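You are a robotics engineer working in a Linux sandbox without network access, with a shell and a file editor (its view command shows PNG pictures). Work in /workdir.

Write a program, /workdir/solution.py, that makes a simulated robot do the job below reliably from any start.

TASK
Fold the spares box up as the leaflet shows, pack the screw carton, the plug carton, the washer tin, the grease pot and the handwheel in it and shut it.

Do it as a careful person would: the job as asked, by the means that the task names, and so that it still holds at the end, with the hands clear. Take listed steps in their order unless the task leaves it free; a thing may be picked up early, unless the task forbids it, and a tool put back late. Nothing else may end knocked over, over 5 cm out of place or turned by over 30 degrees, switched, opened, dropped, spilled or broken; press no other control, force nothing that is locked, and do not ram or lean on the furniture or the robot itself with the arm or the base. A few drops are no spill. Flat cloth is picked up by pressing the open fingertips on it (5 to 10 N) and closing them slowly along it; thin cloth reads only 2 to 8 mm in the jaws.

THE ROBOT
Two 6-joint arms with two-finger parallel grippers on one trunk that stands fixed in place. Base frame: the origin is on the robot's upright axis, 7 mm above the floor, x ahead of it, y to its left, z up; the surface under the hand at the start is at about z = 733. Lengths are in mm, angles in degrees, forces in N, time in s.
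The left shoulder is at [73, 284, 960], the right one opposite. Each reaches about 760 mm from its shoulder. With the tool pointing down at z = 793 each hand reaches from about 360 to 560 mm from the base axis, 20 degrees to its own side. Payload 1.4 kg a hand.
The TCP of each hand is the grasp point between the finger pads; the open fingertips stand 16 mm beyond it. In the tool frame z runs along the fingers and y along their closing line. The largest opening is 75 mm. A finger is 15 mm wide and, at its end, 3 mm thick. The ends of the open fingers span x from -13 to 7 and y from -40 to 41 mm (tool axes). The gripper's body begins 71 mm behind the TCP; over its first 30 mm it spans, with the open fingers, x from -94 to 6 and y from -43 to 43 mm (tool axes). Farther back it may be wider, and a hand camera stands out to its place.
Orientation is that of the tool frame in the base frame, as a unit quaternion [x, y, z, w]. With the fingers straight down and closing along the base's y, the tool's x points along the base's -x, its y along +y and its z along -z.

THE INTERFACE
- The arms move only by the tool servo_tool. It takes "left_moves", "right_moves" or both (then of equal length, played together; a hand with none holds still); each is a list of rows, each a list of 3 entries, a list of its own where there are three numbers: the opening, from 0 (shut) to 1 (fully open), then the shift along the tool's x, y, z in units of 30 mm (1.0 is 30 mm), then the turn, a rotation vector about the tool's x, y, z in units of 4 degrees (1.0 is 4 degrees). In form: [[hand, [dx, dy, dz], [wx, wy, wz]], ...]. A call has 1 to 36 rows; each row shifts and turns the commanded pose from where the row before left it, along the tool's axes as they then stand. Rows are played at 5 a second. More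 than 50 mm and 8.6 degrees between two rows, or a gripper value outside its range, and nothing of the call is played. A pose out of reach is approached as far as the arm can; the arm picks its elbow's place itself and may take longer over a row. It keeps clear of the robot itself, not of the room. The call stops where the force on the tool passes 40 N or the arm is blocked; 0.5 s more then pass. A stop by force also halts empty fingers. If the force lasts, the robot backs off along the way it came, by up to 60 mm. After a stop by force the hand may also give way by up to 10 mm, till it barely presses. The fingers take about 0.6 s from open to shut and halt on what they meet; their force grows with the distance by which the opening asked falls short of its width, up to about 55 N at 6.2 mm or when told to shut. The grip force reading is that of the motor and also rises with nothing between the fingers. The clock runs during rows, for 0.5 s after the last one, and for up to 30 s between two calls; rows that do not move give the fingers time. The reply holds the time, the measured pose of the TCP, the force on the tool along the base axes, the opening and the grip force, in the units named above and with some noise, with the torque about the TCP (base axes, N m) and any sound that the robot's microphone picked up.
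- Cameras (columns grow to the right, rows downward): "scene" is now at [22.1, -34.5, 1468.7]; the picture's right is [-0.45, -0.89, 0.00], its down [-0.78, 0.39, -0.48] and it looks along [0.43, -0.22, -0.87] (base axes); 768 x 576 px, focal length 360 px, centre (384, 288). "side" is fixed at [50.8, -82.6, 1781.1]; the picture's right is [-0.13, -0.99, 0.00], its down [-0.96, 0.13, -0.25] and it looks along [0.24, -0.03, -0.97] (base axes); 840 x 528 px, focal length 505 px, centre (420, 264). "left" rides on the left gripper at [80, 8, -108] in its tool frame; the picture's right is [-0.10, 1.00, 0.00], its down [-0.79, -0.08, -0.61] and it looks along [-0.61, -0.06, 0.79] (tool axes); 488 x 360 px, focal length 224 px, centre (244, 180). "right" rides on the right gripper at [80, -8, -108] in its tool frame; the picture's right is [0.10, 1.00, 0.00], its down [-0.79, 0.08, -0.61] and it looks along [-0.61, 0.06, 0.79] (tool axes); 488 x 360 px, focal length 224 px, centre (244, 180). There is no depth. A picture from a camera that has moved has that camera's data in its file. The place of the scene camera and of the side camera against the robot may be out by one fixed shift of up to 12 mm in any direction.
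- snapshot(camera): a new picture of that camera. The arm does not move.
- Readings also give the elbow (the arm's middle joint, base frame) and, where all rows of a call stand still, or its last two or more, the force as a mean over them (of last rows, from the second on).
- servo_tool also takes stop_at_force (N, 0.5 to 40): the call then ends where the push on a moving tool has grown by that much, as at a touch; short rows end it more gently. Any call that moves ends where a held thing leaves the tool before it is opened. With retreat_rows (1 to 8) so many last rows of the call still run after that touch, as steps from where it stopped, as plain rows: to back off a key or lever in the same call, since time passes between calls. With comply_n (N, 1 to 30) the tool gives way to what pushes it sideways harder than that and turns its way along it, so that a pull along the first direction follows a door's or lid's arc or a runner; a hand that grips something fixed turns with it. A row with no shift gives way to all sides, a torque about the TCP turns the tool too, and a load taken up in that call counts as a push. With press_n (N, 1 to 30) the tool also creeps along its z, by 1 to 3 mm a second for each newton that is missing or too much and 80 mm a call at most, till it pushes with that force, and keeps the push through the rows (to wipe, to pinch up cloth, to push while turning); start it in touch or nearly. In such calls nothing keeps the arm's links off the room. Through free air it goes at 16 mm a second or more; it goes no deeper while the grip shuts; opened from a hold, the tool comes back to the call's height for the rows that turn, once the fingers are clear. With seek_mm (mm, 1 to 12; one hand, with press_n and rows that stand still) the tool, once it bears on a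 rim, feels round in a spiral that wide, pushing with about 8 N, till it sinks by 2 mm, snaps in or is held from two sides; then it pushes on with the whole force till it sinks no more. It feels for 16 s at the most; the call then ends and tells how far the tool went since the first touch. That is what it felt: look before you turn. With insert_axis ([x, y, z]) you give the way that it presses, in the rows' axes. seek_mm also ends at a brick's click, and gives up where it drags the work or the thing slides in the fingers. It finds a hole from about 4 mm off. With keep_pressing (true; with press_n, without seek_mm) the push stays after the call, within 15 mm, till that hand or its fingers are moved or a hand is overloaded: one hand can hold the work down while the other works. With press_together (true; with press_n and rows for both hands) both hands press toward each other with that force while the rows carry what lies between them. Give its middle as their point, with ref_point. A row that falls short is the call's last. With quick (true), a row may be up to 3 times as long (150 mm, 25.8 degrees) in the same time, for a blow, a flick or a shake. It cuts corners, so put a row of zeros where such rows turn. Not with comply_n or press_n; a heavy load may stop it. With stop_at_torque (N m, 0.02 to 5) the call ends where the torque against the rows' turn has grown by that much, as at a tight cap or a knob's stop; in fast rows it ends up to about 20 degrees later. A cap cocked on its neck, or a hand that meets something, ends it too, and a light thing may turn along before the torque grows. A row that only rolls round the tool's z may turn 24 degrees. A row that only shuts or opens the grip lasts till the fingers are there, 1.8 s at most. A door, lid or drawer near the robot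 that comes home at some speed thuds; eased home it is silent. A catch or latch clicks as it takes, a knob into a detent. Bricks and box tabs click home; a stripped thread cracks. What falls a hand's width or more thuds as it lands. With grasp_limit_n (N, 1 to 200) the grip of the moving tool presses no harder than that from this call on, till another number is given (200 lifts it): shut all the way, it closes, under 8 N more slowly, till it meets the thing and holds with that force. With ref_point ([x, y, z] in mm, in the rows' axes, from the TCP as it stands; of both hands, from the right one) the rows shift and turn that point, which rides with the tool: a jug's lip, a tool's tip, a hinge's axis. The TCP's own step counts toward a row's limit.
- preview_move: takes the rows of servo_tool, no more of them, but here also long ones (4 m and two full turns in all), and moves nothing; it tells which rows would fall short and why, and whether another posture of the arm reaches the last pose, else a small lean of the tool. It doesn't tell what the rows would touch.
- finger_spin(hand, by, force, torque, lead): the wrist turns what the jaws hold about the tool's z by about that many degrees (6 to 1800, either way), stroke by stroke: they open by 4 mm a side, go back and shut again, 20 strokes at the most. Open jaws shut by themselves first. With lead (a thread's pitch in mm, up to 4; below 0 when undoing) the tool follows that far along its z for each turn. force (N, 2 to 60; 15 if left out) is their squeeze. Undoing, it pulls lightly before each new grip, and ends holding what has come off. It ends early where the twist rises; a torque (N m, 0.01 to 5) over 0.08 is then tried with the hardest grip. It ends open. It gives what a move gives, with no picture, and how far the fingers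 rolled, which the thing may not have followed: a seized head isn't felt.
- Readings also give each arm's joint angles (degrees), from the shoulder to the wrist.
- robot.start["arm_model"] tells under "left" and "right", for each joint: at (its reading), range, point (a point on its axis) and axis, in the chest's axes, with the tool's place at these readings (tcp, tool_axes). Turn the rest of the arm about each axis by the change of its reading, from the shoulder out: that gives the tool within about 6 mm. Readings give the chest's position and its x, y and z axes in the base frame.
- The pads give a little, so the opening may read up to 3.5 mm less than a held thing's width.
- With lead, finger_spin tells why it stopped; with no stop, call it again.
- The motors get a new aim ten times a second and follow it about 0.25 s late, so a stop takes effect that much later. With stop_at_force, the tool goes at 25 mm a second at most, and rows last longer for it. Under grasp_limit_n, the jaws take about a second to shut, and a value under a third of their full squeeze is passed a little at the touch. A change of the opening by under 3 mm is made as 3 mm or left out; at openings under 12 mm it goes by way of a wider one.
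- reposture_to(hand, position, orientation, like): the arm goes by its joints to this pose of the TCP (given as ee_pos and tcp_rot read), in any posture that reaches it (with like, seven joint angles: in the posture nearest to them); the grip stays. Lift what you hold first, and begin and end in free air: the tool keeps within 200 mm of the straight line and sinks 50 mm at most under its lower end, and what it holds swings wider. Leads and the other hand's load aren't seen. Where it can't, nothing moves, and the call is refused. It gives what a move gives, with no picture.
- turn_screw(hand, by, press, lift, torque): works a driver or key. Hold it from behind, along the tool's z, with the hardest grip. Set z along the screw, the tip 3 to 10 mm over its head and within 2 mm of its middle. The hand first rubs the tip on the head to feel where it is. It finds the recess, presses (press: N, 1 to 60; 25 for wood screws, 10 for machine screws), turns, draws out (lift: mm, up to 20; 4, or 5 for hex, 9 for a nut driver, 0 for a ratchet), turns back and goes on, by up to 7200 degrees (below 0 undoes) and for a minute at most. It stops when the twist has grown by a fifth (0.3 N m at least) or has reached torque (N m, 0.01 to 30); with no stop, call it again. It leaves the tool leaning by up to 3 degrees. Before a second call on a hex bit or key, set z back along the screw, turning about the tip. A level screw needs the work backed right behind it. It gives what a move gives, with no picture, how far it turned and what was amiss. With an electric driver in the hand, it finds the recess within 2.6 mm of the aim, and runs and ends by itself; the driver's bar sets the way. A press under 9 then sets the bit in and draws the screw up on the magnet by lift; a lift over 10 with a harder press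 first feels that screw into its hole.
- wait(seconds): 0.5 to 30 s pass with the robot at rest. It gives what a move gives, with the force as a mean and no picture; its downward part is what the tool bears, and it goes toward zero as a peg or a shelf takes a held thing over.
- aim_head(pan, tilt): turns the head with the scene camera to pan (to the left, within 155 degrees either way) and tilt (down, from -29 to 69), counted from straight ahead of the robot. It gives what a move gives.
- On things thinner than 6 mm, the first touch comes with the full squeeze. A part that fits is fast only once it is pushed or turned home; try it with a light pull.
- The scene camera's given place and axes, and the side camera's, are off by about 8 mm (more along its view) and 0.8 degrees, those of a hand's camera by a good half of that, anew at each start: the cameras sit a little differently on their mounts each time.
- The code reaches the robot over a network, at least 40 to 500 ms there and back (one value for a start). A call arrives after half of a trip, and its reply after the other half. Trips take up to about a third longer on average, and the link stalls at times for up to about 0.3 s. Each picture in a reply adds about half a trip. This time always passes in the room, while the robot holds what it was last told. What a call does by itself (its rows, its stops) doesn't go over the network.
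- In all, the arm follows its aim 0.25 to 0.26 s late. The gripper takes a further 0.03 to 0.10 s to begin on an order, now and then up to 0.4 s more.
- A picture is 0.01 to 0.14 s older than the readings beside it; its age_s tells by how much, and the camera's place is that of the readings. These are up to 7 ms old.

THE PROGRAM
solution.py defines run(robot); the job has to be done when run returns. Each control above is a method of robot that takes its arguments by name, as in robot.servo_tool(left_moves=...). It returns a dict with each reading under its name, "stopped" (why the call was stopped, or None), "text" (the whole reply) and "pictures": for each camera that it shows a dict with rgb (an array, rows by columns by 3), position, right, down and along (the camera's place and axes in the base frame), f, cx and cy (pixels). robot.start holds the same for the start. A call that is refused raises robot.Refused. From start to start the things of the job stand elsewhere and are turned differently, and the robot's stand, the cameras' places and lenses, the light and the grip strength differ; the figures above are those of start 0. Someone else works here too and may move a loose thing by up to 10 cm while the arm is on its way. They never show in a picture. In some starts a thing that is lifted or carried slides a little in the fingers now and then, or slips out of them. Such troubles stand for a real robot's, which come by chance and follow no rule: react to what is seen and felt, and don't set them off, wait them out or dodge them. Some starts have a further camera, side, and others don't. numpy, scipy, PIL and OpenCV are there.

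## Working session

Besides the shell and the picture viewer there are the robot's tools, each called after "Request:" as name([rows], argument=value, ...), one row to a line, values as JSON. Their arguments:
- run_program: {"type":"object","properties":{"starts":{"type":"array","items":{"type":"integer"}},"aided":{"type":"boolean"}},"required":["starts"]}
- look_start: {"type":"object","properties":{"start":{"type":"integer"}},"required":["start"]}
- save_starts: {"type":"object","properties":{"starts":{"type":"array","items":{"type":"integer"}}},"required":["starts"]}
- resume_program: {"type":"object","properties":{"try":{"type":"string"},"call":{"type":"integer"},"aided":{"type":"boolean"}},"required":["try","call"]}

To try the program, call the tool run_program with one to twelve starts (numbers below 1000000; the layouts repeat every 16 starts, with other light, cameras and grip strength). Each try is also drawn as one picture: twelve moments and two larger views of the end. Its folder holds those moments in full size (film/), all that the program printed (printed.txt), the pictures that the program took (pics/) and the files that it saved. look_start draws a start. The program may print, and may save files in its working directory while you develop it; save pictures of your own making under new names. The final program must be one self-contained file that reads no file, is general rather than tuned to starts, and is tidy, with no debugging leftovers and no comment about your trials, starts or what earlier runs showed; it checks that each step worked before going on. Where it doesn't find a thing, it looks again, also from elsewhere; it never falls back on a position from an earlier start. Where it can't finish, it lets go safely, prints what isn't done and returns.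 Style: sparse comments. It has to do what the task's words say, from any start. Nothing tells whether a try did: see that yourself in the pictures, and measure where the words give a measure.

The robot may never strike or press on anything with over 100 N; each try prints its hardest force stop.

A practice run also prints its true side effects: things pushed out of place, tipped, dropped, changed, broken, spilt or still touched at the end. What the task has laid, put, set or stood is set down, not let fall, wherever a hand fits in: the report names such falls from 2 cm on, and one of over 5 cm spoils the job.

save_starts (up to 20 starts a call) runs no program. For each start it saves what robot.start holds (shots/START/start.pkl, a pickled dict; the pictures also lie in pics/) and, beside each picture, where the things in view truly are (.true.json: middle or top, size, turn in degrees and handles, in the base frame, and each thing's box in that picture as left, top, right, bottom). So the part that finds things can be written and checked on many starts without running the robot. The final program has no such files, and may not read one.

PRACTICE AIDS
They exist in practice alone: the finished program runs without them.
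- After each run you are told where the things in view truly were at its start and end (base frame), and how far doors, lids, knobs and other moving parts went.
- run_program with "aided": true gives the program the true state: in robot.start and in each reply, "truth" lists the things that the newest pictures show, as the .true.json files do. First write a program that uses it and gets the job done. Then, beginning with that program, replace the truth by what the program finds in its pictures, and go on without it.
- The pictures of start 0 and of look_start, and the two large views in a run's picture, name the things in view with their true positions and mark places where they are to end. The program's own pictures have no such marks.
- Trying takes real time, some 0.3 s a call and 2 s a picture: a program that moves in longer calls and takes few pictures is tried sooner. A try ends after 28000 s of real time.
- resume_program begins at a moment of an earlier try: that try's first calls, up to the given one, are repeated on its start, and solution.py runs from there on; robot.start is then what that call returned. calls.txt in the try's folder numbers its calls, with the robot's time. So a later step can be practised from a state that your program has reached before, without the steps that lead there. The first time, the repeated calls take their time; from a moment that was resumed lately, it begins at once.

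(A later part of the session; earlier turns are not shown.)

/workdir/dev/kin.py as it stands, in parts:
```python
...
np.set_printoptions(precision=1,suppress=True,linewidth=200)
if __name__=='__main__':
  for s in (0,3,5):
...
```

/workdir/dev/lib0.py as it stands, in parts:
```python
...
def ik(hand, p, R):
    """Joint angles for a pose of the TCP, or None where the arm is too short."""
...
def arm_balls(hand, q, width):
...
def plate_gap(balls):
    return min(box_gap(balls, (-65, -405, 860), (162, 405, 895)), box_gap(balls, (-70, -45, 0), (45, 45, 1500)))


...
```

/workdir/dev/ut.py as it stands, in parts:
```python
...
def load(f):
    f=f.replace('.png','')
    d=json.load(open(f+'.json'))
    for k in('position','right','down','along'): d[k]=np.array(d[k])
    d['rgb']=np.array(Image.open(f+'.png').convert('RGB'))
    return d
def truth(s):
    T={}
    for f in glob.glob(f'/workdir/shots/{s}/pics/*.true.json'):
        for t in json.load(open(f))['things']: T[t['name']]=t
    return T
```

Request:
run_program(starts=[0], aided=true)

```text
start 0: the program ran to its end; ended at 239 s after 479 calls; force stops 0; side effects: none; picture: runs/009_start0/film.png
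truly, at the start (base frame, mm): spares box middle [368.0, -37.0, 734.0], turned -4.0 degrees; screw carton middle [322.0, -375.0, 744.0], turned 122.0 degrees; spares box inside top [368.0, -36.0, 736.0], turned -4.0 degrees; plug carton middle [238.0, -275.0, 744.0], turned -54.0 degrees; washer tin middle [456.0, -385.0, 743.0], turned 40.0 degrees; grease pot middle [239.0, -363.0, 745.0], turned 86.0 degrees; handwheel middle [570.0, -415.0, 745.0], turned -75.0 degrees; spares box left side middle [242.0, -28.0, 734.0], turned to 0.0 degrees (shut 90.0, open 0.0); spares box left back ear middle [251.0, 88.0, 734.0], turned to 0.0 degrees (shut 90.0, open 0.0); spares box left front ear middle [233.0, -145.0, 734.0], turned to -0.0 degrees (shut 90.0, open 0.0); spares box back wall middle [377.0, 79.0, 734.0], turned to -0.0 degrees (shut 90.0, open 0.0); spares box front wall middle [359.0, -153.0, 734.0], turned to -0.0 degrees (shut 90.0, open 0.0); spares box inner wall middle [355.0, -208.0, 734.0], turned to 0.0 degrees (shut 90.0, open 0.0); spares box wall top middle [357.0, -181.0, 734.0], turned to -0.0 degrees (shut 90.0, open 0.0); spares box left lid wing middle [269.0, 201.0, 734.0], turned to 0.0 degrees (shut 90.0, open 0.0); spares box right side middle [494.0, -47.0, 734.0], turned to 0.0 degrees (shut 90.0, open 0.0)
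truly, at the end (base frame, mm): spares box middle [368.0, -37.0, 734.0], turned -4.0 degrees; screw carton middle [322.0, -375.0, 744.0], turned 122.0 degrees; spares box inside top [368.0, -36.0, 736.0], turned -4.0 degrees; plug carton middle [238.0, -275.0, 744.0], turned -54.0 degrees; washer tin middle [456.0, -385.0, 743.0], turned 40.0 degrees; grease pot middle [239.0, -363.0, 745.0], turned 86.0 degrees; handwheel middle [570.0, -415.0, 745.0], turned -75.0 degrees; spares box left lid wing middle [269.0, 201.0, 734.0], turned to 0.0 degrees (shut 90.0, open 0.0); spares box lid flap middle [393.0, 295.0, 734.0], turned to 0.0 degrees (shut 90.0, open 0.0); spares box inner wall middle [355.0, -208.0, 734.0], turned to 0.0 degrees (shut 90.0, open 0.0); spares box wall top middle [357.0, -181.0, 734.0], turned to -0.0 degrees (shut 90.0, open 0.0); spares box left front ear middle [233.0, -145.0, 734.0], turned to -0.0 degrees (shut 90.0, open 0.0); spares box lid middle [385.0, 189.0, 734.0], turned to 0.0 degrees (shut 90.0, open 0.0); spares box front wall middle [359.0, -153.0, 734.0], turned to -0.0 degrees (shut 90.0, open 0.0); spares box left back ear middle [251.0, 88.0, 734.0], turned to 0.0 degrees (shut 90.0, open 0.0); spares box back wall middle [377.0, 79.0, 734.0], turned to -0.0 degrees (shut 90.0, open 0.0)
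truly, parts that move: spares box left side turns from 90 (shut) to 0 (open) degrees: 0 at the start, 0 to 0 on the way, 0 at the end; spares box left back ear turns from 90 (shut) to 0 (open) degrees: 0 at the start, 0 to 0 on the way, 0 at the end; spares box left front ear turns from 90 (shut) to 0 (open) degrees: -0 at the start, -0 to -0 on the way, -0 at the end; spares box back wall turns from 90 (shut) to 0 (open) degrees: -0 at the start, -0 to -0 on the way, -0 at the end; spares box front wall turns from 90 (shut) to 0 (open) degrees: -0 at the start, -0 to -0 on the way, -0 at the end; spares box inner wall turns from 90 (shut) to 0 (open) degrees: 0 at the start, 0 to 0 on the way, 0 at the end; spares box wall top turns from 90 (shut) to 0 (open) degrees: -0 at the start, -0 to -0 on the way, -0 at the end; spares box left lid wing turns from 90 (shut) to 0 (open) degrees: 0 at the start, 0 to 0 on the way, 0 at the end
```

```bash
cd /workdir/dev; cat > t10.py <<'EOF'
from lib0 import *; import pickle,re,collections
L=pickle.load(open('../runs/009_start0/prev.pkl','rb'))
print(len(L),collections.Counter(re.sub(r'[-\d., ]+',' ',l['t'])[:90] for l in L).most_common(6))
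S=[]
for l in L:
    m=re.search(r'\(row (\d+): the arm would meet the (other|robot)',l['t'])
    if not m or int(m[1])<2: continue
    p=l['p']+l['d']*4*(int(m[1])-1.5); l['q']=ik(l['h'],p,l['R']); l['kind']=m[2]; S.append(l)
if __name__=='__main__':
  A=collections.defaultdict(list)
  nm=lambda i:'finger' if i<14 else 'fbase' if i<22 else 'body' if i<31 else 'motor' if i<33 else 'stalk' if i<35 else 'cam' if i<36 else 'j5' if i<38 else 'j4' if i<40 else 'fore' if i<47 else 'upper'
  for l in S:
    b=arm_balls(l['h'],l['q'],l['mw'])
    if l['kind']=='robot':
        gs=[plate_gap(x[None]) for x in b];A['plate',nm(np.argmin(gs))].append(min(gs))
    else:
        o=arm_balls('left' if l['h']=='right' else 'right',l['oq'],l['ow'])
        D=np.linalg.norm(b[:,None,:3]-o[None,:,:3],axis=2)-b[:,None,3]-o[None,:,3];i,j=np.unravel_index(D.argmin(),D.shape)
        A[tuple(sorted((nm(i),nm(j))))].append(D.min())
  for k,v in sorted(A.items()): print(k,len(v),np.percentile(v,[0,25,50,75,100]))
EOF
python3 t10.py
```

```text
450 [('every row is in reach', 142), ('left hand would fall short: row (row : the arm would meet the other arm; short by mm and d', 106), ('right hand would fall short: row (row : the arm would meet the other arm; short by mm and ', 98), ("left hand would fall short: row (row : the arm would meet the robot's body; short by mm an", 52), ("right hand would fall short: row (row : the arm would meet the robot's body; short by mm a", 51), ('right hand would fall short: row (row : joint at its end ( is at the shoulder); short by m', 1)]
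('body', 'body') 10 [-31.7 -20.   -7.5  -1.9   8.8]
('body', 'fbase') 9 [-16.4 -11.7   0.9   2.4   5.5]
('body', 'finger') 7 [-16.2 -12.2  -9.8  -5.2   5.2]
('body', 'fore') 1 [3.3 3.3 3.3 3.3 3.3]
('body', 'j4') 10 [-4.7  0.9  5.   5.6 10.7]
('body', 'j5') 31 [-14.4  -6.4  -3.5   0.8  10.9]
('cam', 'cam') 2 [-12.6  -8.3  -4.    0.3   4.6]
('cam', 'fbase') 1 [-3.8 -3.8 -3.8 -3.8 -3.8]
('cam', 'j4') 7 [-9.3 -2.1  0.9  3.5  4.8]
('cam', 'j5') 26 [-14.1  -9.5  -5.2  -2.4   5.5]
('cam', 'motor') 1 [-4. -4. -4. -4. -4.]
('fbase', 'fbase') 1 [-3.7 -3.7 -3.7 -3.7 -3.7]
('fbase', 'finger') 5 [-16.3 -11.8  -9.9  -7.2  -1.1]
('fbase', 'fore') 2 [ 7.1  8.3  9.5 10.8 12. ]
('fbase', 'j4') 8 [2.1 3.7 4.6 7.6 8.4]
('fbase', 'j5') 31 [-3.4  1.   4.7  9.1 34.9]
('fbase', 'motor') 1 [-13.8 -13.8 -13.8 -13.8 -13.8]
('finger', 'j4') 1 [6.8 6.8 6.8 6.8 6.8]
('finger', 'j5') 4 [-1.5  6.2  9.   9.3  9.4]
('finger', 'motor') 3 [-14.3  -7.    0.4   4.6   8.8]
('fore', 'j5') 1 [0.8 0.8 0.8 0.8 0.8]
('j4', 'j5') 18 [ 0.2  7.   8.9 10.6 11.8]
('j5', 'j5') 17 [-8.  -0.8  3.8  9.7 14.8]
('j5', 'motor') 2 [-1.8 -1.4 -1.  -0.6 -0.2]
('plate', 'body') 8 [ 4.7 12.1 13.3 19.2 34.2]
('plate', 'cam') 24 [-37.3 -30.7  -9.1   4.6  32.3]
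('plate', 'fbase') 25 [-12.   -1.8   1.8   4.9  16.3]
('plate', 'finger') 3 [-13.8  -8.1  -2.3   6.1  14.6]
('plate', 'j4') 13 [-29.4 -20.8 -13.8 -10.5  -1. ]
('plate', 'j5') 3 [-16.  -12.   -8.   -4.5  -1.1]
('plate', 'motor') 15 [-12.4  -6.6   1.3  13.6  37.6]
```

```bash
cd /workdir; ls; ls dev runs; cat dev/lib0.py
```

```text
dev
pics
runs
shots
solution.py
start0
v
dev:
c12.txt
cal_fit.pkl
dry.py
e1.py
e_lift.py
kin.py
lib0.py
mont.py
rig0.py
show.sh
t1.py
t10.py
t2.py
t3.py
t4.py
t5.py
t6.py
t7.py
t8.py
t8b.py
t9.py
ut.py
vis0.py

runs:
002_start0
003_start0
004_start0
004_start12
005_start0
006_start0
007_start0
008_start12
009_start0
import numpy as np
from scipy.spatial.transform import Rotation as Rot
np.set_printoptions(precision=1, suppress=True, linewidth=200)

HANDS = ("left", "right")
SIDE = {"left": 1.0, "right": -1.0}
DOWN = np.diag([-1.0, 1.0, -1.0])
Q_LOW = np.array([-148.0, -88, 2, -88, 2, -118])
Q_HIGH = np.array([173.0, 118, 175, 88, 178, 118])


def rot(axis, deg):
    axis = np.asarray(axis, float)
    return Rot.from_rotvec(axis / np.linalg.norm(axis) * np.radians(deg)).as_matrix()


def rz(deg):
    return rot((0, 0, 1), deg)


def ori(yaw=0, pitch=0, roll=0):
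    return Rot.from_euler('ZYX', [yaw, -pitch, roll], degrees=True).as_matrix() @ DOWN


def ik(hand, p, R):
    """Joint angles for a pose of the TCP, or None where the arm is too short."""
    s = SIDE[hand]
    w = np.asarray(p, float) - 166.2 * R[:, 2] - 44.0 * R[:, 0] - (60.0, 300.0 * s, 960.0)
    pan = np.arctan2(w[1], w[0])
    c, n = np.cos(pan), np.sin(pan)
    L = np.array([[c, n, 0], [-n, c, 0], [0, 0, 1]]) @ R
    z = L[:, 2]
    swing = np.arcsin(np.clip(z[1], -1, 1))
    dip = np.arctan2(-z[2], z[0])
    if dip < -np.pi / 2:
        dip += 2 * np.pi
    roll = np.arctan2(L[1, 0], L[1, 1])
    r = np.hypot(w[0], w[1]) - 20.0 - 74.0 * np.cos(dip)
    h = w[2] + 74.0 * np.sin(dip)
    upper, fore, kink = 264.0, np.hypot(245.0, 60.0), np.arctan2(60.0, 245.0)
    d = np.hypot(r, h)
    cos_bend = (d * d - upper ** 2 - fore ** 2) / (2 * upper * fore)
    if abs(cos_bend) > 1:
        return None
    bend = np.arccos(cos_bend)
    q2 = np.arctan2(r, h) - np.arctan2(fore * np.sin(bend), upper + fore * cos_bend)
    q3 = bend + kink
    q4 = dip - q2 - (q3 - np.pi / 2)
    return np.degrees([-s * pan, q2, q3, q4, np.pi / 2 + s * swing, -s * roll])


def margin(hand, p, R):
    q = ik(hand, p, R)
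    if q is None:
        return -99.0
    return min((q - Q_LOW).min(), (Q_HIGH - q).min(), q[2] - 20.0)


def frames(hand, q):
    """Points on the six joint axes, the axes, and the pose of the TCP."""
    s = SIDE[hand]
    R = rz(-s * q[0])
    points = [np.array([60.0, 300.0 * s, 960.0])]
    axes = [np.array([0, 0, -s]), R[:, 1], R[:, 1], R[:, 1]]
    for link, turn in (((20.0, 0, 0), q[1]), ((0, 0, 264.0), q[2] - 90), ((245.0, 0, 60.0), q[3])):
        points.append(points[-1] + R @ link)
        R = R @ rot((0, 1, 0), turn)
    points += [points[-1] + 74.0 * R[:, 0]] * 2
    axes.append(s * R[:, 2])
    R = R @ rz(s * (q[4] - 90))
    axes.append(-s * R[:, 0])
    R = R @ rot((1, 0, 0), -s * q[5]) @ np.array([[0, 0, 1.0], [0, 1, 0], [-1, 0, 0]])
    return np.array(points), np.array(axes), points[-1] + R @ (44.0, 0, 166.2), R


def fk(hand, q):
    return frames(hand, q)[2:]


def hand_balls(hand, width):
    """Balls (x, y, z, radius) in the tool frame that cover the fingers, the gripper and its camera."""
    g = width / 2
    finger = [(1, 1.5, 11, 5), (0, 3, 0, 6), (-11, 3, 0, 6), (-2, 5, -16, 8), (-20, 5, -16, 8),
              (-4, 8, -34, 10), (-30, 8, -34, 10), (-7, 12, -55, 15), (-35, 12, -55, 15), (-60, 12, -58, 14), (-82, 12, -62, 14)]
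    balls = [(x, s * (g + y), z, r) for x, y, z, r in finger for s in (1, -1)]
    balls += [(x, y, -84, 18) for x in (-8, -44, -80) for y in (-32, 0, 32)]
    y = 8 * SIDE[hand]
    balls += [(-44, 0, -115, 34), (-44, 0, -150, 34), (10, y, -116, 12), (45, y, -116, 12), (88, y, -118, 21)]
    return np.array(balls, float)


def arm_balls(hand, q, width):
    points, axes, p, R = frames(hand, q)
    balls = hand_balls(hand, width)
    balls[:, :3] = p + balls[:, :3] @ R.T
    up = SIDE[hand] * axes[4]
    more = [(*(points[4] + up * d), 36) for d in (25, 62)] + [(*(points[3] + axes[3] * d), 36) for d in (-12, 12)]
    more += [(*(points[3] + (points[2] - points[3]) * t), 34 + 12 * t) for t in np.linspace(0.15, 1, 7)]
    more += [(*(points[2] + (points[1] - points[2]) * t), 42) for t in (0.15, 0.3, 0.45, 0.6)]
    return np.vstack([balls, more])


def box_gap(balls, low, high):
    d = np.maximum(np.asarray(low) - balls[:, :3], balls[:, :3] - high)
    return (np.linalg.norm(np.maximum(d, 0), axis=1) + np.minimum(d.max(1), 0) - balls[:, 3]).min()


def plate_gap(balls):
    return min(box_gap(balls, (-65, -405, 860), (162, 405, 895)), box_gap(balls, (-70, -45, 0), (45, 45, 1500)))


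def ball_gap(a, b):
    return (np.linalg.norm(a[:, None, :3] - b[None, :, :3], axis=2) - a[:, None, 3] - b[None, :, 3]).min()
```

```bash
cd /workdir; cat dev/rig0.py; echo ------; cat dev/e_lift.py; echo -----; cat dev/dry.py; cat dev/show.sh; cat dev/mont.py; cat dev/ut.py
```

```text
import pickle
LAG = np.array([0.28, 0.68, 0.5, 0.45, 0.45, 0.43])
TIP = np.array([0.0, 0.0, 16.0])
STIFF = np.array([80, 80, 80, 10, 10, 10]) * 1e3
JOINTS = [0, 1, 3, 4, 5, 6]


class Arm:
    def __init__(self, name, reply):
        self.name = name
        self.dq = np.zeros(6)
        self.shift = np.zeros(3)
        self.lead = np.zeros(6)
        self.read(reply)
        self.width = self.opening
        self.rebase()

    def read(self, reply):
        n = self.name
        self.raw = np.array(reply[n + "_ee_pos"]), Rot.from_quat(reply[n + "_tcp_rot"]).as_matrix()
        self.q = ik(n, *self.raw)
        self.opening = reply[n + "_opening"]
        self.force = np.array(reply.get(n + "_mean force", reply[n + "_ft_force"]))

    def rebase(self):
        self.aim = self.q.copy()
        self.push = np.zeros(3)
        self.strain = np.zeros(6)
        self.lead = np.zeros(6)

    def true(self, q):
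        p, R = fk(self.name, q + self.dq)
        return p + self.shift, R

    def joints(self, p, R):
        q = ik(self.name, p - self.shift, R)
        if q is None: raise RuntimeError(f'{self.name} out of reach {p}')
        q = q - self.dq
        if (q < Q_LOW + 1).any() or (q > Q_HIGH - 1).any(): raise RuntimeError(f'{self.name} joint limit {p} {q}')
        return q


class W:
    """A waypoint: the tool's point `at` comes to `p` with orientation R."""
    def __init__(self, p, R, width=None, speed=120.0, at=TIP, joint=False, hold=0, push=(0,0,0)):
        self.push=np.array(push,float)
        self.p, self.R, self.width, self.speed, self.at, self.joint, self.hold = np.array(p, float), R, width, speed, np.array(at, float), joint, hold


class Rig:
    def __init__(self, robot):
        self.robot = robot
        self.reply = robot.start if 't' in robot.start else robot.wait(seconds=0.5)
        self.arms = {h: Arm(h, self.reply) for h in HANDS}
        self.T = {}

    def track(self, arm, path):
        q, width, push, out = arm.aim, arm.width, arm.push, []
        for w in path:
            p0, R0 = arm.true(q)
            p0 = p0 + R0 @ w.at
            turn = Rot.from_matrix(R0.T @ w.R).as_rotvec()
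            goal = arm.joints(w.p - w.R @ w.at, w.R)
            w1 = width if w.width is None else w.width
            n = int(max(np.linalg.norm(w.p - p0) / (w.speed / 5), np.degrees(np.linalg.norm(turn)) / 6.5, np.abs(goal - q).max() / 6.5, np.linalg.norm(w.push - push) / 4)) + 1
            for t in np.arange(1, n + 1) / n:
                if w.joint:
                    qt = q + (goal - q) * t
                else:
                    R = R0 @ Rot.from_rotvec(turn * t).as_matrix()
                    qt = arm.joints(p0 + (w.p - p0) * t - R @ w.at, R)
                F = push + (w.push - push) * t
                points, axes, p, R = frames(arm.name, qt + arm.dq)
                out.append((qt, w1, F, np.degrees(np.cross(axes, p + R @ w.at - points) @ F / STIFF)))
            out += [out[-1]] * w.hold
            q, width, push = goal, w1, w.push
        return out

    def move(self, left=None, right=None, **options):
        paths = {h: [p] if isinstance(p, W) else p for h, p in zip(HANDS, (left, right)) if p}
        tracks = {h: self.track(self.arms[h], p) for h, p in paths.items()}
        n = max(map(len, tracks.values()))
        rows = {h: [] for h in tracks}
        gaps = np.full(4, 999.)
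        for k in range(n):
            steps = {}
            for h, t in tracks.items():
                arm = self.arms[h]
                q, arm.width, arm.push, strain = t[min(k, len(t) - 1)]
                lead = np.clip(arm.lead + 2.0 * (q - arm.aim), -LAG, LAG)
                steps[h] = (arm.aim + arm.lead + arm.strain, q + lead + strain)
                arm.strain = strain
                arm.aim, arm.lead = q, lead
            bl = {h: arm_balls(h, a.aim, a.width) for h, a in self.arms.items()}
            gaps = np.minimum(gaps, [plate_gap(bl['left']), plate_gap(bl['right']), ball_gap(*bl.values()), min(((self.leaf[1]+(b[:,2]-self.z)*.407-b[:,:3]@rz(self.leaf[0])[:,0])*.926-b[:,3]).min() for b in bl.values())])
            for parts in range(1, 30):
                new = {}
                for h, (a, b) in steps.items():
                    poses = [fk(h, a + (b - a) * i / parts) for i in range(parts + 1)]
                    new[h] = [[min(self.arms[h].width / 75.0, 1.0), (A.T @ (q - p) / 30).tolist(), (Rot.from_matrix(A.T @ B).as_rotvec(degrees=True) / 4).tolist()]
                              for (p, A), (q, B) in zip(poses, poses[1:])]
                if all(np.linalg.norm(r[1]) < 1.6 and np.linalg.norm(r[2]) < 2.1 for v in new.values() for r in v):
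                    break
            for h in new:
                rows[h] += new[h]
        n = max(map(len, rows.values()))
        if gaps.min() < 15: import sys; print('   gaps', gaps, file=sys.stderr if type(self.robot).__name__=='Fake' else sys.stdout)
        for k in range(0, n, 36):
            r = self.reply = self.robot.servo_tool(**{h + "_moves": v[k:k + 36] for h, v in rows.items()}, **options)
            for arm in self.arms.values():
                arm.read(r)
            odd = {k: r[k] for k in r if not k.startswith(('left_', 'right_', 'chest', 'head')) and k not in ('t', 'text', 'truth', 'pictures', 'stopped') and 'allow' not in k}
            if odd or r['stopped']: print('   !', r['stopped'], odd)
            if r["stopped"] or any('out of reach' in k for k in r):
                for h in rows:
                    self.arms[h].rebase()
                if not options: raise RuntimeError('stopped')
                return False
        return True

    # practice only
    def look(self, *cams, tag=''):
        seen = {}
        for c in cams or ('scene', 'side'):
            r = self.robot.snapshot(camera=c)
            for t in r.get('truth', []): seen[t['name'].replace('spares box ', '')] = t
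        self.T.update(seen)
        b = self.T.get('spares box')
        if b:
            self.c = np.array(b['centre']); self.c[2] = self.z
            self.yaw = b['yaw']; self.B = rz(b['yaw'])
        print('LOOK', tag, (b['centre'], b['yaw'], b['tilt']) if 'spares box' in seen else '', {''.join(w[0] for w in k.split()) if ' ' in k else k: round(t['now']) for k, t in sorted(seen.items()) if 'now' in t and abs(t['now']) > .5})

    def P(self, x, y, z): return self.c + self.B @ np.array([x, y, z], float)

    def say(self, h, tag='', at=TIP):
        a = self.arms[h]; p, R = a.true(a.q); p2, R2 = a.true(a.aim)
        print(f"{self.reply['t']:.1f}", tag, h, 'at', self.B.T @ (p + R @ at - self.c), 'aim', self.B.T @ (p2 + R2 @ at - self.c), 'F', self.B.T @ a.force, 'dq', a.q - a.aim - a.lead - a.strain, 'w', a.opening)

    def cal12(self):
        self.z=741.; self.leaf=(39,477)
        self.arms['left'].dq=np.array([-0.36, 0.0, 1.82, -6.13, 1.29, 6.36]); self.arms['left'].shift=np.array([-16.67, 1.7, 6.29])
        self.arms['right'].dq=np.array([0.03, 0.6, -0.47, -2.75, 0.09, -1.07]); self.arms['right'].shift=np.array([-11.93, 2.02, 1.82])

    def cal0(self):
        self.z=733.; self.leaf=(-1,570)
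        self.arms['left'].dq = np.array([0.18, 0.16, -0.25, 0.14, 0.34, 1.56]); self.arms['left'].shift = np.array([2.35, 5.85, -2.16])
        self.arms['right'].dq = np.array([-0.1, 0.4, 0.72, 0.77, -1.66, 1.11]); self.arms['right'].shift = np.array([13.06, -1.78, 0.94])

    def O(self, yaw=0, tx=0, ty=0):
        """Tool down with yaw (camera toward box -x at 0); the fingers then point tx, ty degrees toward box +x, +y."""
        v = np.radians([ty, -tx, 0.0])
        return self.B @ Rot.from_rotvec(v).as_matrix() @ rz(yaw) @ DOWN
------
def run(robot):
    g=Rig(robot); g.cal12(); g.look(); P,O=g.P,g.O
    g.move(right=W([300,-280,950],ori(40,0),joint=True))
    H=O(-90,0,-15); ha=[-6,0,16]
    g.move(left=[W(P(0,40,60),H,75,joint=True),W(P(0,40,10),H,at=ha),W(P(0,40,2),H,speed=30,at=ha),W(P(0,40,2),H,at=ha,push=[0,0,-5],hold=1)]); g.say('left',at=ha)
    g.move(left=W(P(35,40,2),H,at=ha,push=[0,0,-5],speed=40,hold=1)); g.say('left',at=ha); 
    g.move(left=W(P(35,40,30),H,at=ha,speed=40,hold=1));g.look()
    g.move(left=[W(P(30,-40,10),H,at=ha),W(P(30,-40,2),H,speed=30,at=ha),W(P(30,-40,2),H,at=ha,push=[0,0,-20],hold=2)]); g.say('left',at=ha)
    for tilt,N in((0,4),(0,8),(20,4),(20,8),(35,8)):
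        R=O(70,tilt,0) if 0 else O(90,tilt,0)
        s=np.sign((g.B.T@R)[0,1])*-1; at=[0,38*s,16]
        def go(x,z,F=(0,0,0),look=False,**k):
            g.move(right=W(P(x,-50,z),R,75,at=at,push=g.B@F,hold=2,**dict(dict(speed=30),**k))); g.say('right',at=at)
            if look: g.look('right','left','scene')
        print('----',tilt,N)
        go(-160,20,speed=100);go(-160,0,(0,0,-2));go(-149,0,(1,0,-2));go(-150,0,(N,0,-1),1)
        go(-150,5,(N,0,0),1);go(-149,12,(N,0,1),1)
        if g.T['left side']['now']>3: break
    else: return
    for th in (25,40,60,90):
        a=np.radians(th);go(-101.5-48*np.cos(a),48*np.sin(a),(N*(90-th)/80,0,0),1)
    go(-170,60,look=1)
-----
import sys,pickle,numpy as np
sys.path.insert(0,'/workdir'); sys.dont_write_bytecode=True
import solution as S
from ut import truth
class Fake:
    class Refused(Exception): pass
    def __init__(s,n):
        s.start=pickle.load(open(f'/workdir/shots/{n}/start.pkl','rb')); s.r={k:v for k,v in s.start.items() if k!='arm_model'}; s.r['truth']=list(truth(n).values())
    def servo_tool(s,**k):
        for h in S.HANDS:
            p=np.array(s.r[h+'_ee_pos']);R=S.Rot.from_quat(s.r[h+'_tcp_rot']).as_matrix()
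            for g,d,w in k.get(h+'_moves',[]): p=p+R@np.array(d)*30;R=R@S.Rot.from_rotvec(np.radians(w)*4).as_matrix()
            s.r[h+'_ee_pos']=p;s.r[h+'_tcp_rot']=S.Rot.from_matrix(R).as_quat()
        return s.r
    def __getattr__(s,n): return lambda **k:s.r
import io,contextlib
with contextlib.redirect_stdout(io.StringIO()): S.run(Fake(int(sys.argv[1]) if len(sys.argv)>1 else 0))
print('dry ok')
cd /workdir; R=$(ls -d runs/* | tail -1); echo $R; cat $R/printed.txt
import sys, numpy as np
from PIL import Image, ImageDraw
# usage: mont.py out cols scale [rot] files...
out=sys.argv[1]; cols=int(sys.argv[2]); sc=float(sys.argv[3]); fs=sys.argv[4:]
rot=False; crop=None
if fs[0]=='rot': rot=True; fs=fs[1:]
if fs[0].startswith('crop'): crop=tuple(map(int,fs[0][4:].split(','))); fs=fs[1:]
ims=[]
for f in fs:
    im=Image.open(f).convert('RGB')
    if crop: im=im.crop(crop)
    if rot: im=im.rotate(180)
    im=im.resize((int(im.width*sc),int(im.height*sc)),Image.LANCZOS)
    ImageDraw.Draw(im).text((3,3),f.split('/')[-1],fill=(255,255,0))
    ims.append(im)
w=max(i.width for i in ims);h=max(i.height for i in ims)
M=Image.new('RGB',(w*cols,h*((len(ims)+cols-1)//cols)))
for k,i in enumerate(ims): M.paste(i,(w*(k%cols),h*(k//cols)))
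M.save(out)
import json, numpy as np, cv2, glob, pickle
from PIL import Image
from scipy.spatial.transform import Rotation as Rot
np.set_printoptions(precision=1, suppress=True, linewidth=200)
def load(f):
    f=f.replace('.png','')
    d=json.load(open(f+'.json'))
    for k in('position','right','down','along'): d[k]=np.array(d[k])
    d['rgb']=np.array(Image.open(f+'.png').convert('RGB'))
    return d
def truth(s):
    T={}
    for f in glob.glob(f'/workdir/shots/{s}/pics/*.true.json'):
        for t in json.load(open(f))['things']: T[t['name']]=t
    return T
```

View /workdir/start0/pics/000_scene.png

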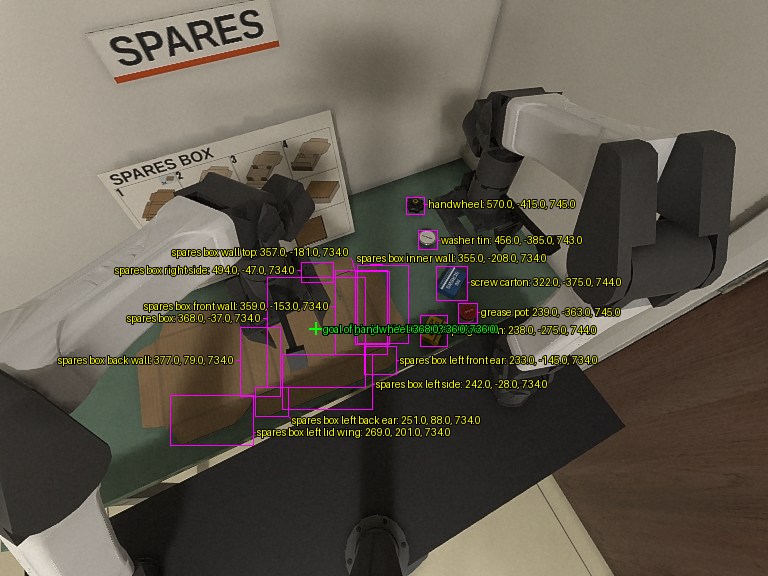

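```bash
cd /workdir; ls v shots/12/pics; cat dev/vis0.py; cat dev/t9.py; cat runs/008_start12/printed.txt; python3 - <<'E'
import sys; sys.path.insert(0,'dev')
from ut import *
for s in range(16):
    T=truth(s); b=T['spares box']; c=np.array(b['centre']); a=np.radians(b['yaw']); B=np.array([[np.cos(a),-np.sin(a)],[np.sin(a),np.cos(a)]])
    print(s,b['centre'],b['yaw'],[(k[:4],[int(x) for x in t.get('centre',t.get('top'))[:2]]) for k,t in sorted(T.items()) if not k.startswith('spares') and not k.startswith('goal')])
print(T['screw carton'], T['spares box left side'], T['spares box'])
E
```

```text
shots/12/pics:
000_left.json
000_left.png
000_left.true.json
000_right.json
000_right.png
000_right.true.json
000_scene.json
000_scene.png
000_scene.true.json
000_side.json
000_side.png
000_side.true.json

v:
a.png
b.png
scene0.png
scene1.png
scene2.png
scene3.png
side0.png
import numpy as np, cv2
from scipy.spatial.transform import Rotation as Rot
from scipy.optimize import least_squares
from scipy.ndimage import map_coordinates
HALF=[(0,-192),(38,-192),(40,-195),(70,-195),(72,-192),(96,-192),(97,-146),(139,-146),(149,-128),(149,-89),(150.5,-88),(150.5,88),(149,89),(149,126),(139,144.5),(104,144.5),(97,147),(110,156),(122,168),(131,181),(138,194),(138,297),(97,311),(96,317),(91,319),(80,359),(0,359)]
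def outline(half=HALF,step=5.):
    P=np.array(list(half)+[(-x,y) for x,y in half[-2:0:-1]],float)
    pts=[];nr=[];ids=[]
    for i in range(len(P)):
        a,b=P[i],P[(i+1)%len(P)];L=np.linalg.norm(b-a)
        if L<10: continue
        d=(b-a)/L
        for t in np.linspace(3,L-3,max(2,int(L/step))):
            pts.append(np.r_[a+d*t,0]);nr.append([d[1],-d[0],0]);ids.append(min(i,len(P)-1-i))
    return np.array(pts),np.array(nr),np.array(ids)
def camR(p): 
    M=np.array([p['right'],p['down'],p['along']],float).T
    u,_,v=np.linalg.svd(M);return u@v
def proj(p,C,R,X):
    Y=(X-C)@R
    z=np.maximum(Y[...,2],1e-3)
    return np.stack([Y[...,0]/z*p['f']+p['cx']-.5,Y[...,1]/z*p['f']+p['cy']-.5],-1)
def fit(p,C,R,model,ranges=(25,14,8,4,3)):
    """camera pose in the box frame (z=0 on the card's top)"""
    X0,N,ids=model
    im=cv2.GaussianBlur(p['rgb'].astype('f4'),(0,0),.8)
    F=np.log((im[...,0]+4)/(im[...,1]+4))
    H,W=F.shape
    for rg in ranges:
        X=X0.copy(); X[:,2]=np.where(((C-X0)*N).sum(1)>0,-3,0)
        u=proj(p,C,R,X); tg=proj(p,C,R,X+np.cross([0,0,1],N))-u; tg/=np.linalg.norm(tg,axis=1)[:,None]+1e-9
        n=np.c_[-tg[:,1],tg[:,0]]; n*=np.sign(((proj(p,C,R,X+N)-u)*n).sum(1))[:,None]
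        s=np.arange(-rg-3,rg+3.01,.5)
        Q=u[:,None]+n[:,None]*s[None,:,None]
        v=map_coordinates(F,[Q[...,1],Q[...,0]],order=1,cval=0)
        a=v[:,:-12];b=v[:,12:]; g=(v[:,4:-8]-v[:,8:-4])*((a>.12)&(b<-.08))
        k=g.argmax(1);r=np.arange(len(k));ok=(g[r,k]>.1)&(k>0)&(k<g.shape[1]-1)
        g0=v[:,4:-8]-v[:,8:-4];k=np.clip(k,1,g.shape[1]-2)
        l,c,m=g0[r,k-1],g0[r,k],g0[r,k+1]
        off=s[k+6]+.5*np.clip(.5*(l-m)/(l-2*c+m-1e-9),-1,1)
        T=u+n*off[:,None]
        def res(x): return ((proj(p,C+x[:3],Rot.from_rotvec(x[3:]/300).as_matrix()@R,X[ok])-T[ok])*n[ok]).sum(1)
        o=least_squares(lambda x:np.r_[res(x),x*.03],np.zeros(6),loss='cauchy',f_scale=rg/5)
        e=np.full(len(X),np.nan); e[ok]=res(o.x)
        C=C+o.x[:3];R=Rot.from_rotvec(o.x[3:]/300).as_matrix()@R
    sc=((proj(p,C,R,X+N)-proj(p,C,R,X))*n).sum(1)
    fit.last=(X[ok],T[ok],n[ok],np.nonzero(ok)[0])
    return C,R,e,sc
from ut import *; from vis0 import *
from lib0 import *
ims=[]
for s in range(16):
    d=pickle.load(open(f'../shots/{s}/start.pkl','rb'));p=d['pictures']['scene'];T=truth(s);b=T['spares box'];z=b['foot_top_z'][0]
    k=3.5
    ys,xs=np.meshgrid(np.arange(800,-700,-k),np.arange(1000,-400,-k))
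    u=proj(p,p['position'],camR(p),np.stack([xs,ys,0*xs+z],-1)).astype('f4')
    im=np.clip(cv2.remap(p['rgb'],u[...,0],u[...,1],cv2.INTER_LINEAR)*1.3,0,255).astype('u1')
    P=np.array(list(HALF)+[(-x,y) for x,y in HALF[-2:0:-1]],float)@rz(b['yaw'])[:2,:2].T+b['centre'][:2]
    px=lambda P:np.c_[(800-P[:,1])/k,(1000-P[:,0])/k].astype('i4')
    cv2.polylines(im,[px(P)],True,(255,255,0))
    for x in range(-200,1000,200):
        for y in range(-600,800,200): cv2.circle(im,tuple(px(np.array([[x,y]]))[0].tolist()),3 if x==y==0 else 1,(255,0,0))
    cv2.putText(im,str(s),(5,20),0,.7,(255,255,0),2)
    ims.append(im)
Image.fromarray(np.vstack([np.hstack(ims[i:i+4]) for i in range(0,16,4)])).save('../v/a.png')
def ray(p,uv): return p['position'],camR(p)@np.array([(uv[0]-p['cx'])/p['f'],(uv[1]-p['cy'])/p['f'],1])
def at(p,uv,z): C,d=ray(p,uv);return C+d*(z-C[2])/d[2]
for z in (880,893):
  print(z)
  p=load('../shots/4/pics/000_scene');print([at(p,uv,z) for uv in[(124,507),(636,489),(300,357),(500,351)]])
  p=load('../shots/2/pics/000_side');print([at(p,uv,z) for uv in[(739,241),(634,323)]])
  p=load('../shots/0/pics/000_side');print([at(p,uv,z) for uv in[(134,365),(632,440)]])
LOOK  ([340.0, 34.0, 742.0], 44.0, 0) {}
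7.0  left at [-1.3 41.9  5.2] aim [ 0. 40.  2.] F [ 1.5  0.4 10.2] dq [ 0.  -2.6 -1.1  0.5  0.3  0. ] w 75.0
9.0  left at [20.1 39.9  6.1] aim [35. 40.  2.] F [-3.5  1.3  7.3] dq [ 1.2 -2.5 -0.6  0.3 -2.2  1.2] w 74.8
LOOK  ([354.0, 44.0, 742.0], 45.0, 0) {}
15.0  left at [ 26.8 -35.9   2.6] aim [ 30. -40.   2.] F [ 0.2  0.  23.7] dq [-0.  -7.1 -3.1 -2.  -0.2 -0.2] w 75.0
---- 0 4
19.2  right at [-162.4  -50.6   18.8] aim [-160.  -50.   20.] F [-0.8  0.   0.5] dq [-0.2 -0.5 -0.1  0.5 -0.1  0.6] w 75.0
21.2  right at [-162.1  -50.     0.1] aim [-160.  -50.    0.] F [-0.4  0.   4.1] dq [-0.1 -1.1 -0.5  1.1  0.4  0.6] w 75.0
   ! None {'right hand out of reach, approached as far as the arm can': 'row 2 (row 2: the arm would meet the other arm; short by 10.0 mm and 1.0 degrees)'}
Traceback (most recent call last):
  File "solution.py", line 283, in run
    go(-160,20,speed=100);go(-160,0,(0,0,-2));go(-149,0,(1,0,-2));go(-150,0,(N,0,-1),1)
                                              ~~^^^^^^^^^^^^^^^^^
  File "solution.py", line 280, in go
    g.move(right=W(P(x,-50,z),R,75,at=at,push=g.B@F,hold=2,**dict(dict(speed=30),**k))); g.say('right',at=at)
    ~~~~~~^^^^^^^^^^^^^^^^^^^^^^^^^^^^^^^^^^^^^^^^^^^^^^^^^^^^^^^^^^^^^^^^^^^^^^^^^^^^^
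  File "solution.py", line 231, in move
    if not options: raise RuntimeError('stopped')
                    ^^^^^^^^^^^^^^^^^^^^^^^^^^^^^
RuntimeError: stopped
0 [368.0, -37.0, 734.0] -4.0 [('grea', [239, -363]), ('hand', [570, -415]), ('plug', [238, -275]), ('scre', [322, -375]), ('wash', [456, -385])]
1 [330.0, 161.0, 736.0] 40.0 [('grea', [578, -118]), ('hand', [712, -34]), ('leaf', [451, 390]), ('plug', [535, -1]), ('scre', [421, -96]), ('wash', [616, 31])]
2 [375.0, 175.0, 735.0] 39.0 [('grea', [314, -75]), ('hand', [556, -113]), ('plug', [415, -243]), ('scre', [400, -128]), ('wash', [536, -205])]
3 [340.0, 200.0, 744.0] 67.0 [('grea', [578, -76]), ('hand', [598, 23]), ('plug', [572, -178]), ('scre', [456, -81]), ('wash', [692, -66])]
4 [277.0, 114.0, 735.0] 50.0 [('grea', [614, -111]), ('hand', [527, -187]), ('plug', [528, -80]), ('scre', [582, 98]), ('wash', [643, -9])]
5 [350.0, 201.0, 748.0] 80.0 [('grea', [564, -89]), ('hand', [475, -53]), ('leaf', [520, 396]), ('plug', [627, -152]), ('scre', [690, -38]), ('wash', [636, 151])]
6 [335.0, 76.0, 745.0] 51.0 [('grea', [671, -262]), ('hand', [718, -99]), ('plug', [526, -247]), ('scre', [470, -177]), ('wash', [609, -49])]
7 [331.0, 212.0, 738.0] 42.0 [('grea', [653, -22]), ('hand', [611, -132]), ('leaf', [434, 435]), ('plug', [554, -15]), ('scre', [481, -110]), ('wash', [599, 65])]
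8 [303.0, 182.0, 751.0] 49.0 [('grea', [349, -31]), ('hand', [610, -18]), ('leaf', [402, 391]), ('plug', [620, -161]), ('scre', [479, -46]), ('wash', [543, 36])]
9 [314.0, 112.0, 751.0] 56.0 [('grea', [583, -168]), ('hand', [724, -55]), ('leaf', [423, 349]), ('plug', [588, 38]), ('scre', [476, -77]), ('wash', [436, -188])]
10 [298.0, 169.0, 737.0] 45.0 [('grea', [585, -165]), ('hand', [470, -129]), ('leaf', [403, 371]), ('plug', [618, 126]), ('scre', [661, -117]), ('wash', [535, -16])]
11 [342.0, 38.0, 747.0] 48.0 [('grea', [529, -179]), ('hand', [480, -241]), ('leaf', [485, 258]), ('plug', [606, -92]), ('scre', [701, -262]), ('wash', [629, -209])]
12 [340.0, 34.0, 742.0] 44.0 [('grea', [594, -225]), ('hand', [603, 69]), ('leaf', [459, 287]), ('plug', [673, -34]), ('scre', [490, -228]), ('wash', [559, -162])]
13 [295.0, 156.0, 739.0] 55.0 [('grea', [684, -69]), ('hand', [581, 59]), ('leaf', [391, 367]), ('plug', [574, -115]), ('scre', [515, -45]), ('wash', [636, 107])]
14 [344.0, 95.0, 737.0] 30.0 [('grea', [501, -149]), ('hand', [724, -137]), ('plug', [658, 85]), ('scre', [582, -260]), ('wash', [559, -90])]
15 [304.0, 93.0, 737.0] 39.0 [('grea', [644, -110]), ('hand', [655, 70]), ('plug', [561, 37]), ('scre', [739, -176]), ('wash', [501, -118])]
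{'name': 'screw carton', 'centre': [739.0, -176.0, 746.0], 'size': [68.0, 44.0, 22.0], 'yaw': -156.0, 'tilt': 0, 'foot_top_z': [735.0, 757.0]} {'name': 'spares box left side', 'centre': [206.0, 13.0, 737.0], 'moves': 'turns', 'axis': [-0.63, 0.77, 0.0], 'pivot': [225.0, 29.0, 737.0], 'now': 0.0, 'shut_open': [90.0, 0.0], 'box': [120, 0, 234, 102]} {'name': 'spares box', 'centre': [304.0, 93.0, 737.0], 'size': [203.0, 183.0, 3.0], 'yaw': 39.0, 'tilt': 0, 'foot_top_z': [735.0, 738.0], 'box': [148, 5, 318, 184]}
```

View /workdir/shots/12/pics/000_scene.png

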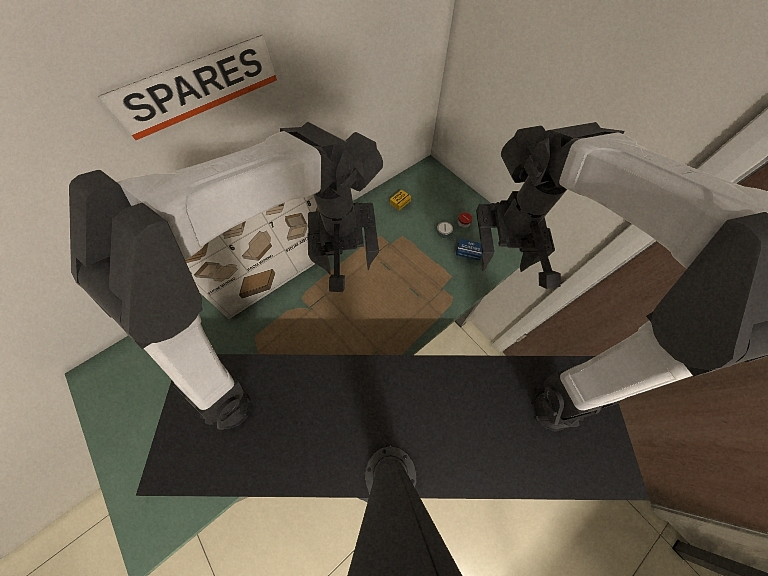

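```bash
cd /workdir/dev; python3 t9.py >/dev/null; cp ../v/a.png ../v/top16.png; python3 -c "
from PIL import Image
print(Image.open('../v/top16.png').size)"
```

```text
(1716, 1600)
```

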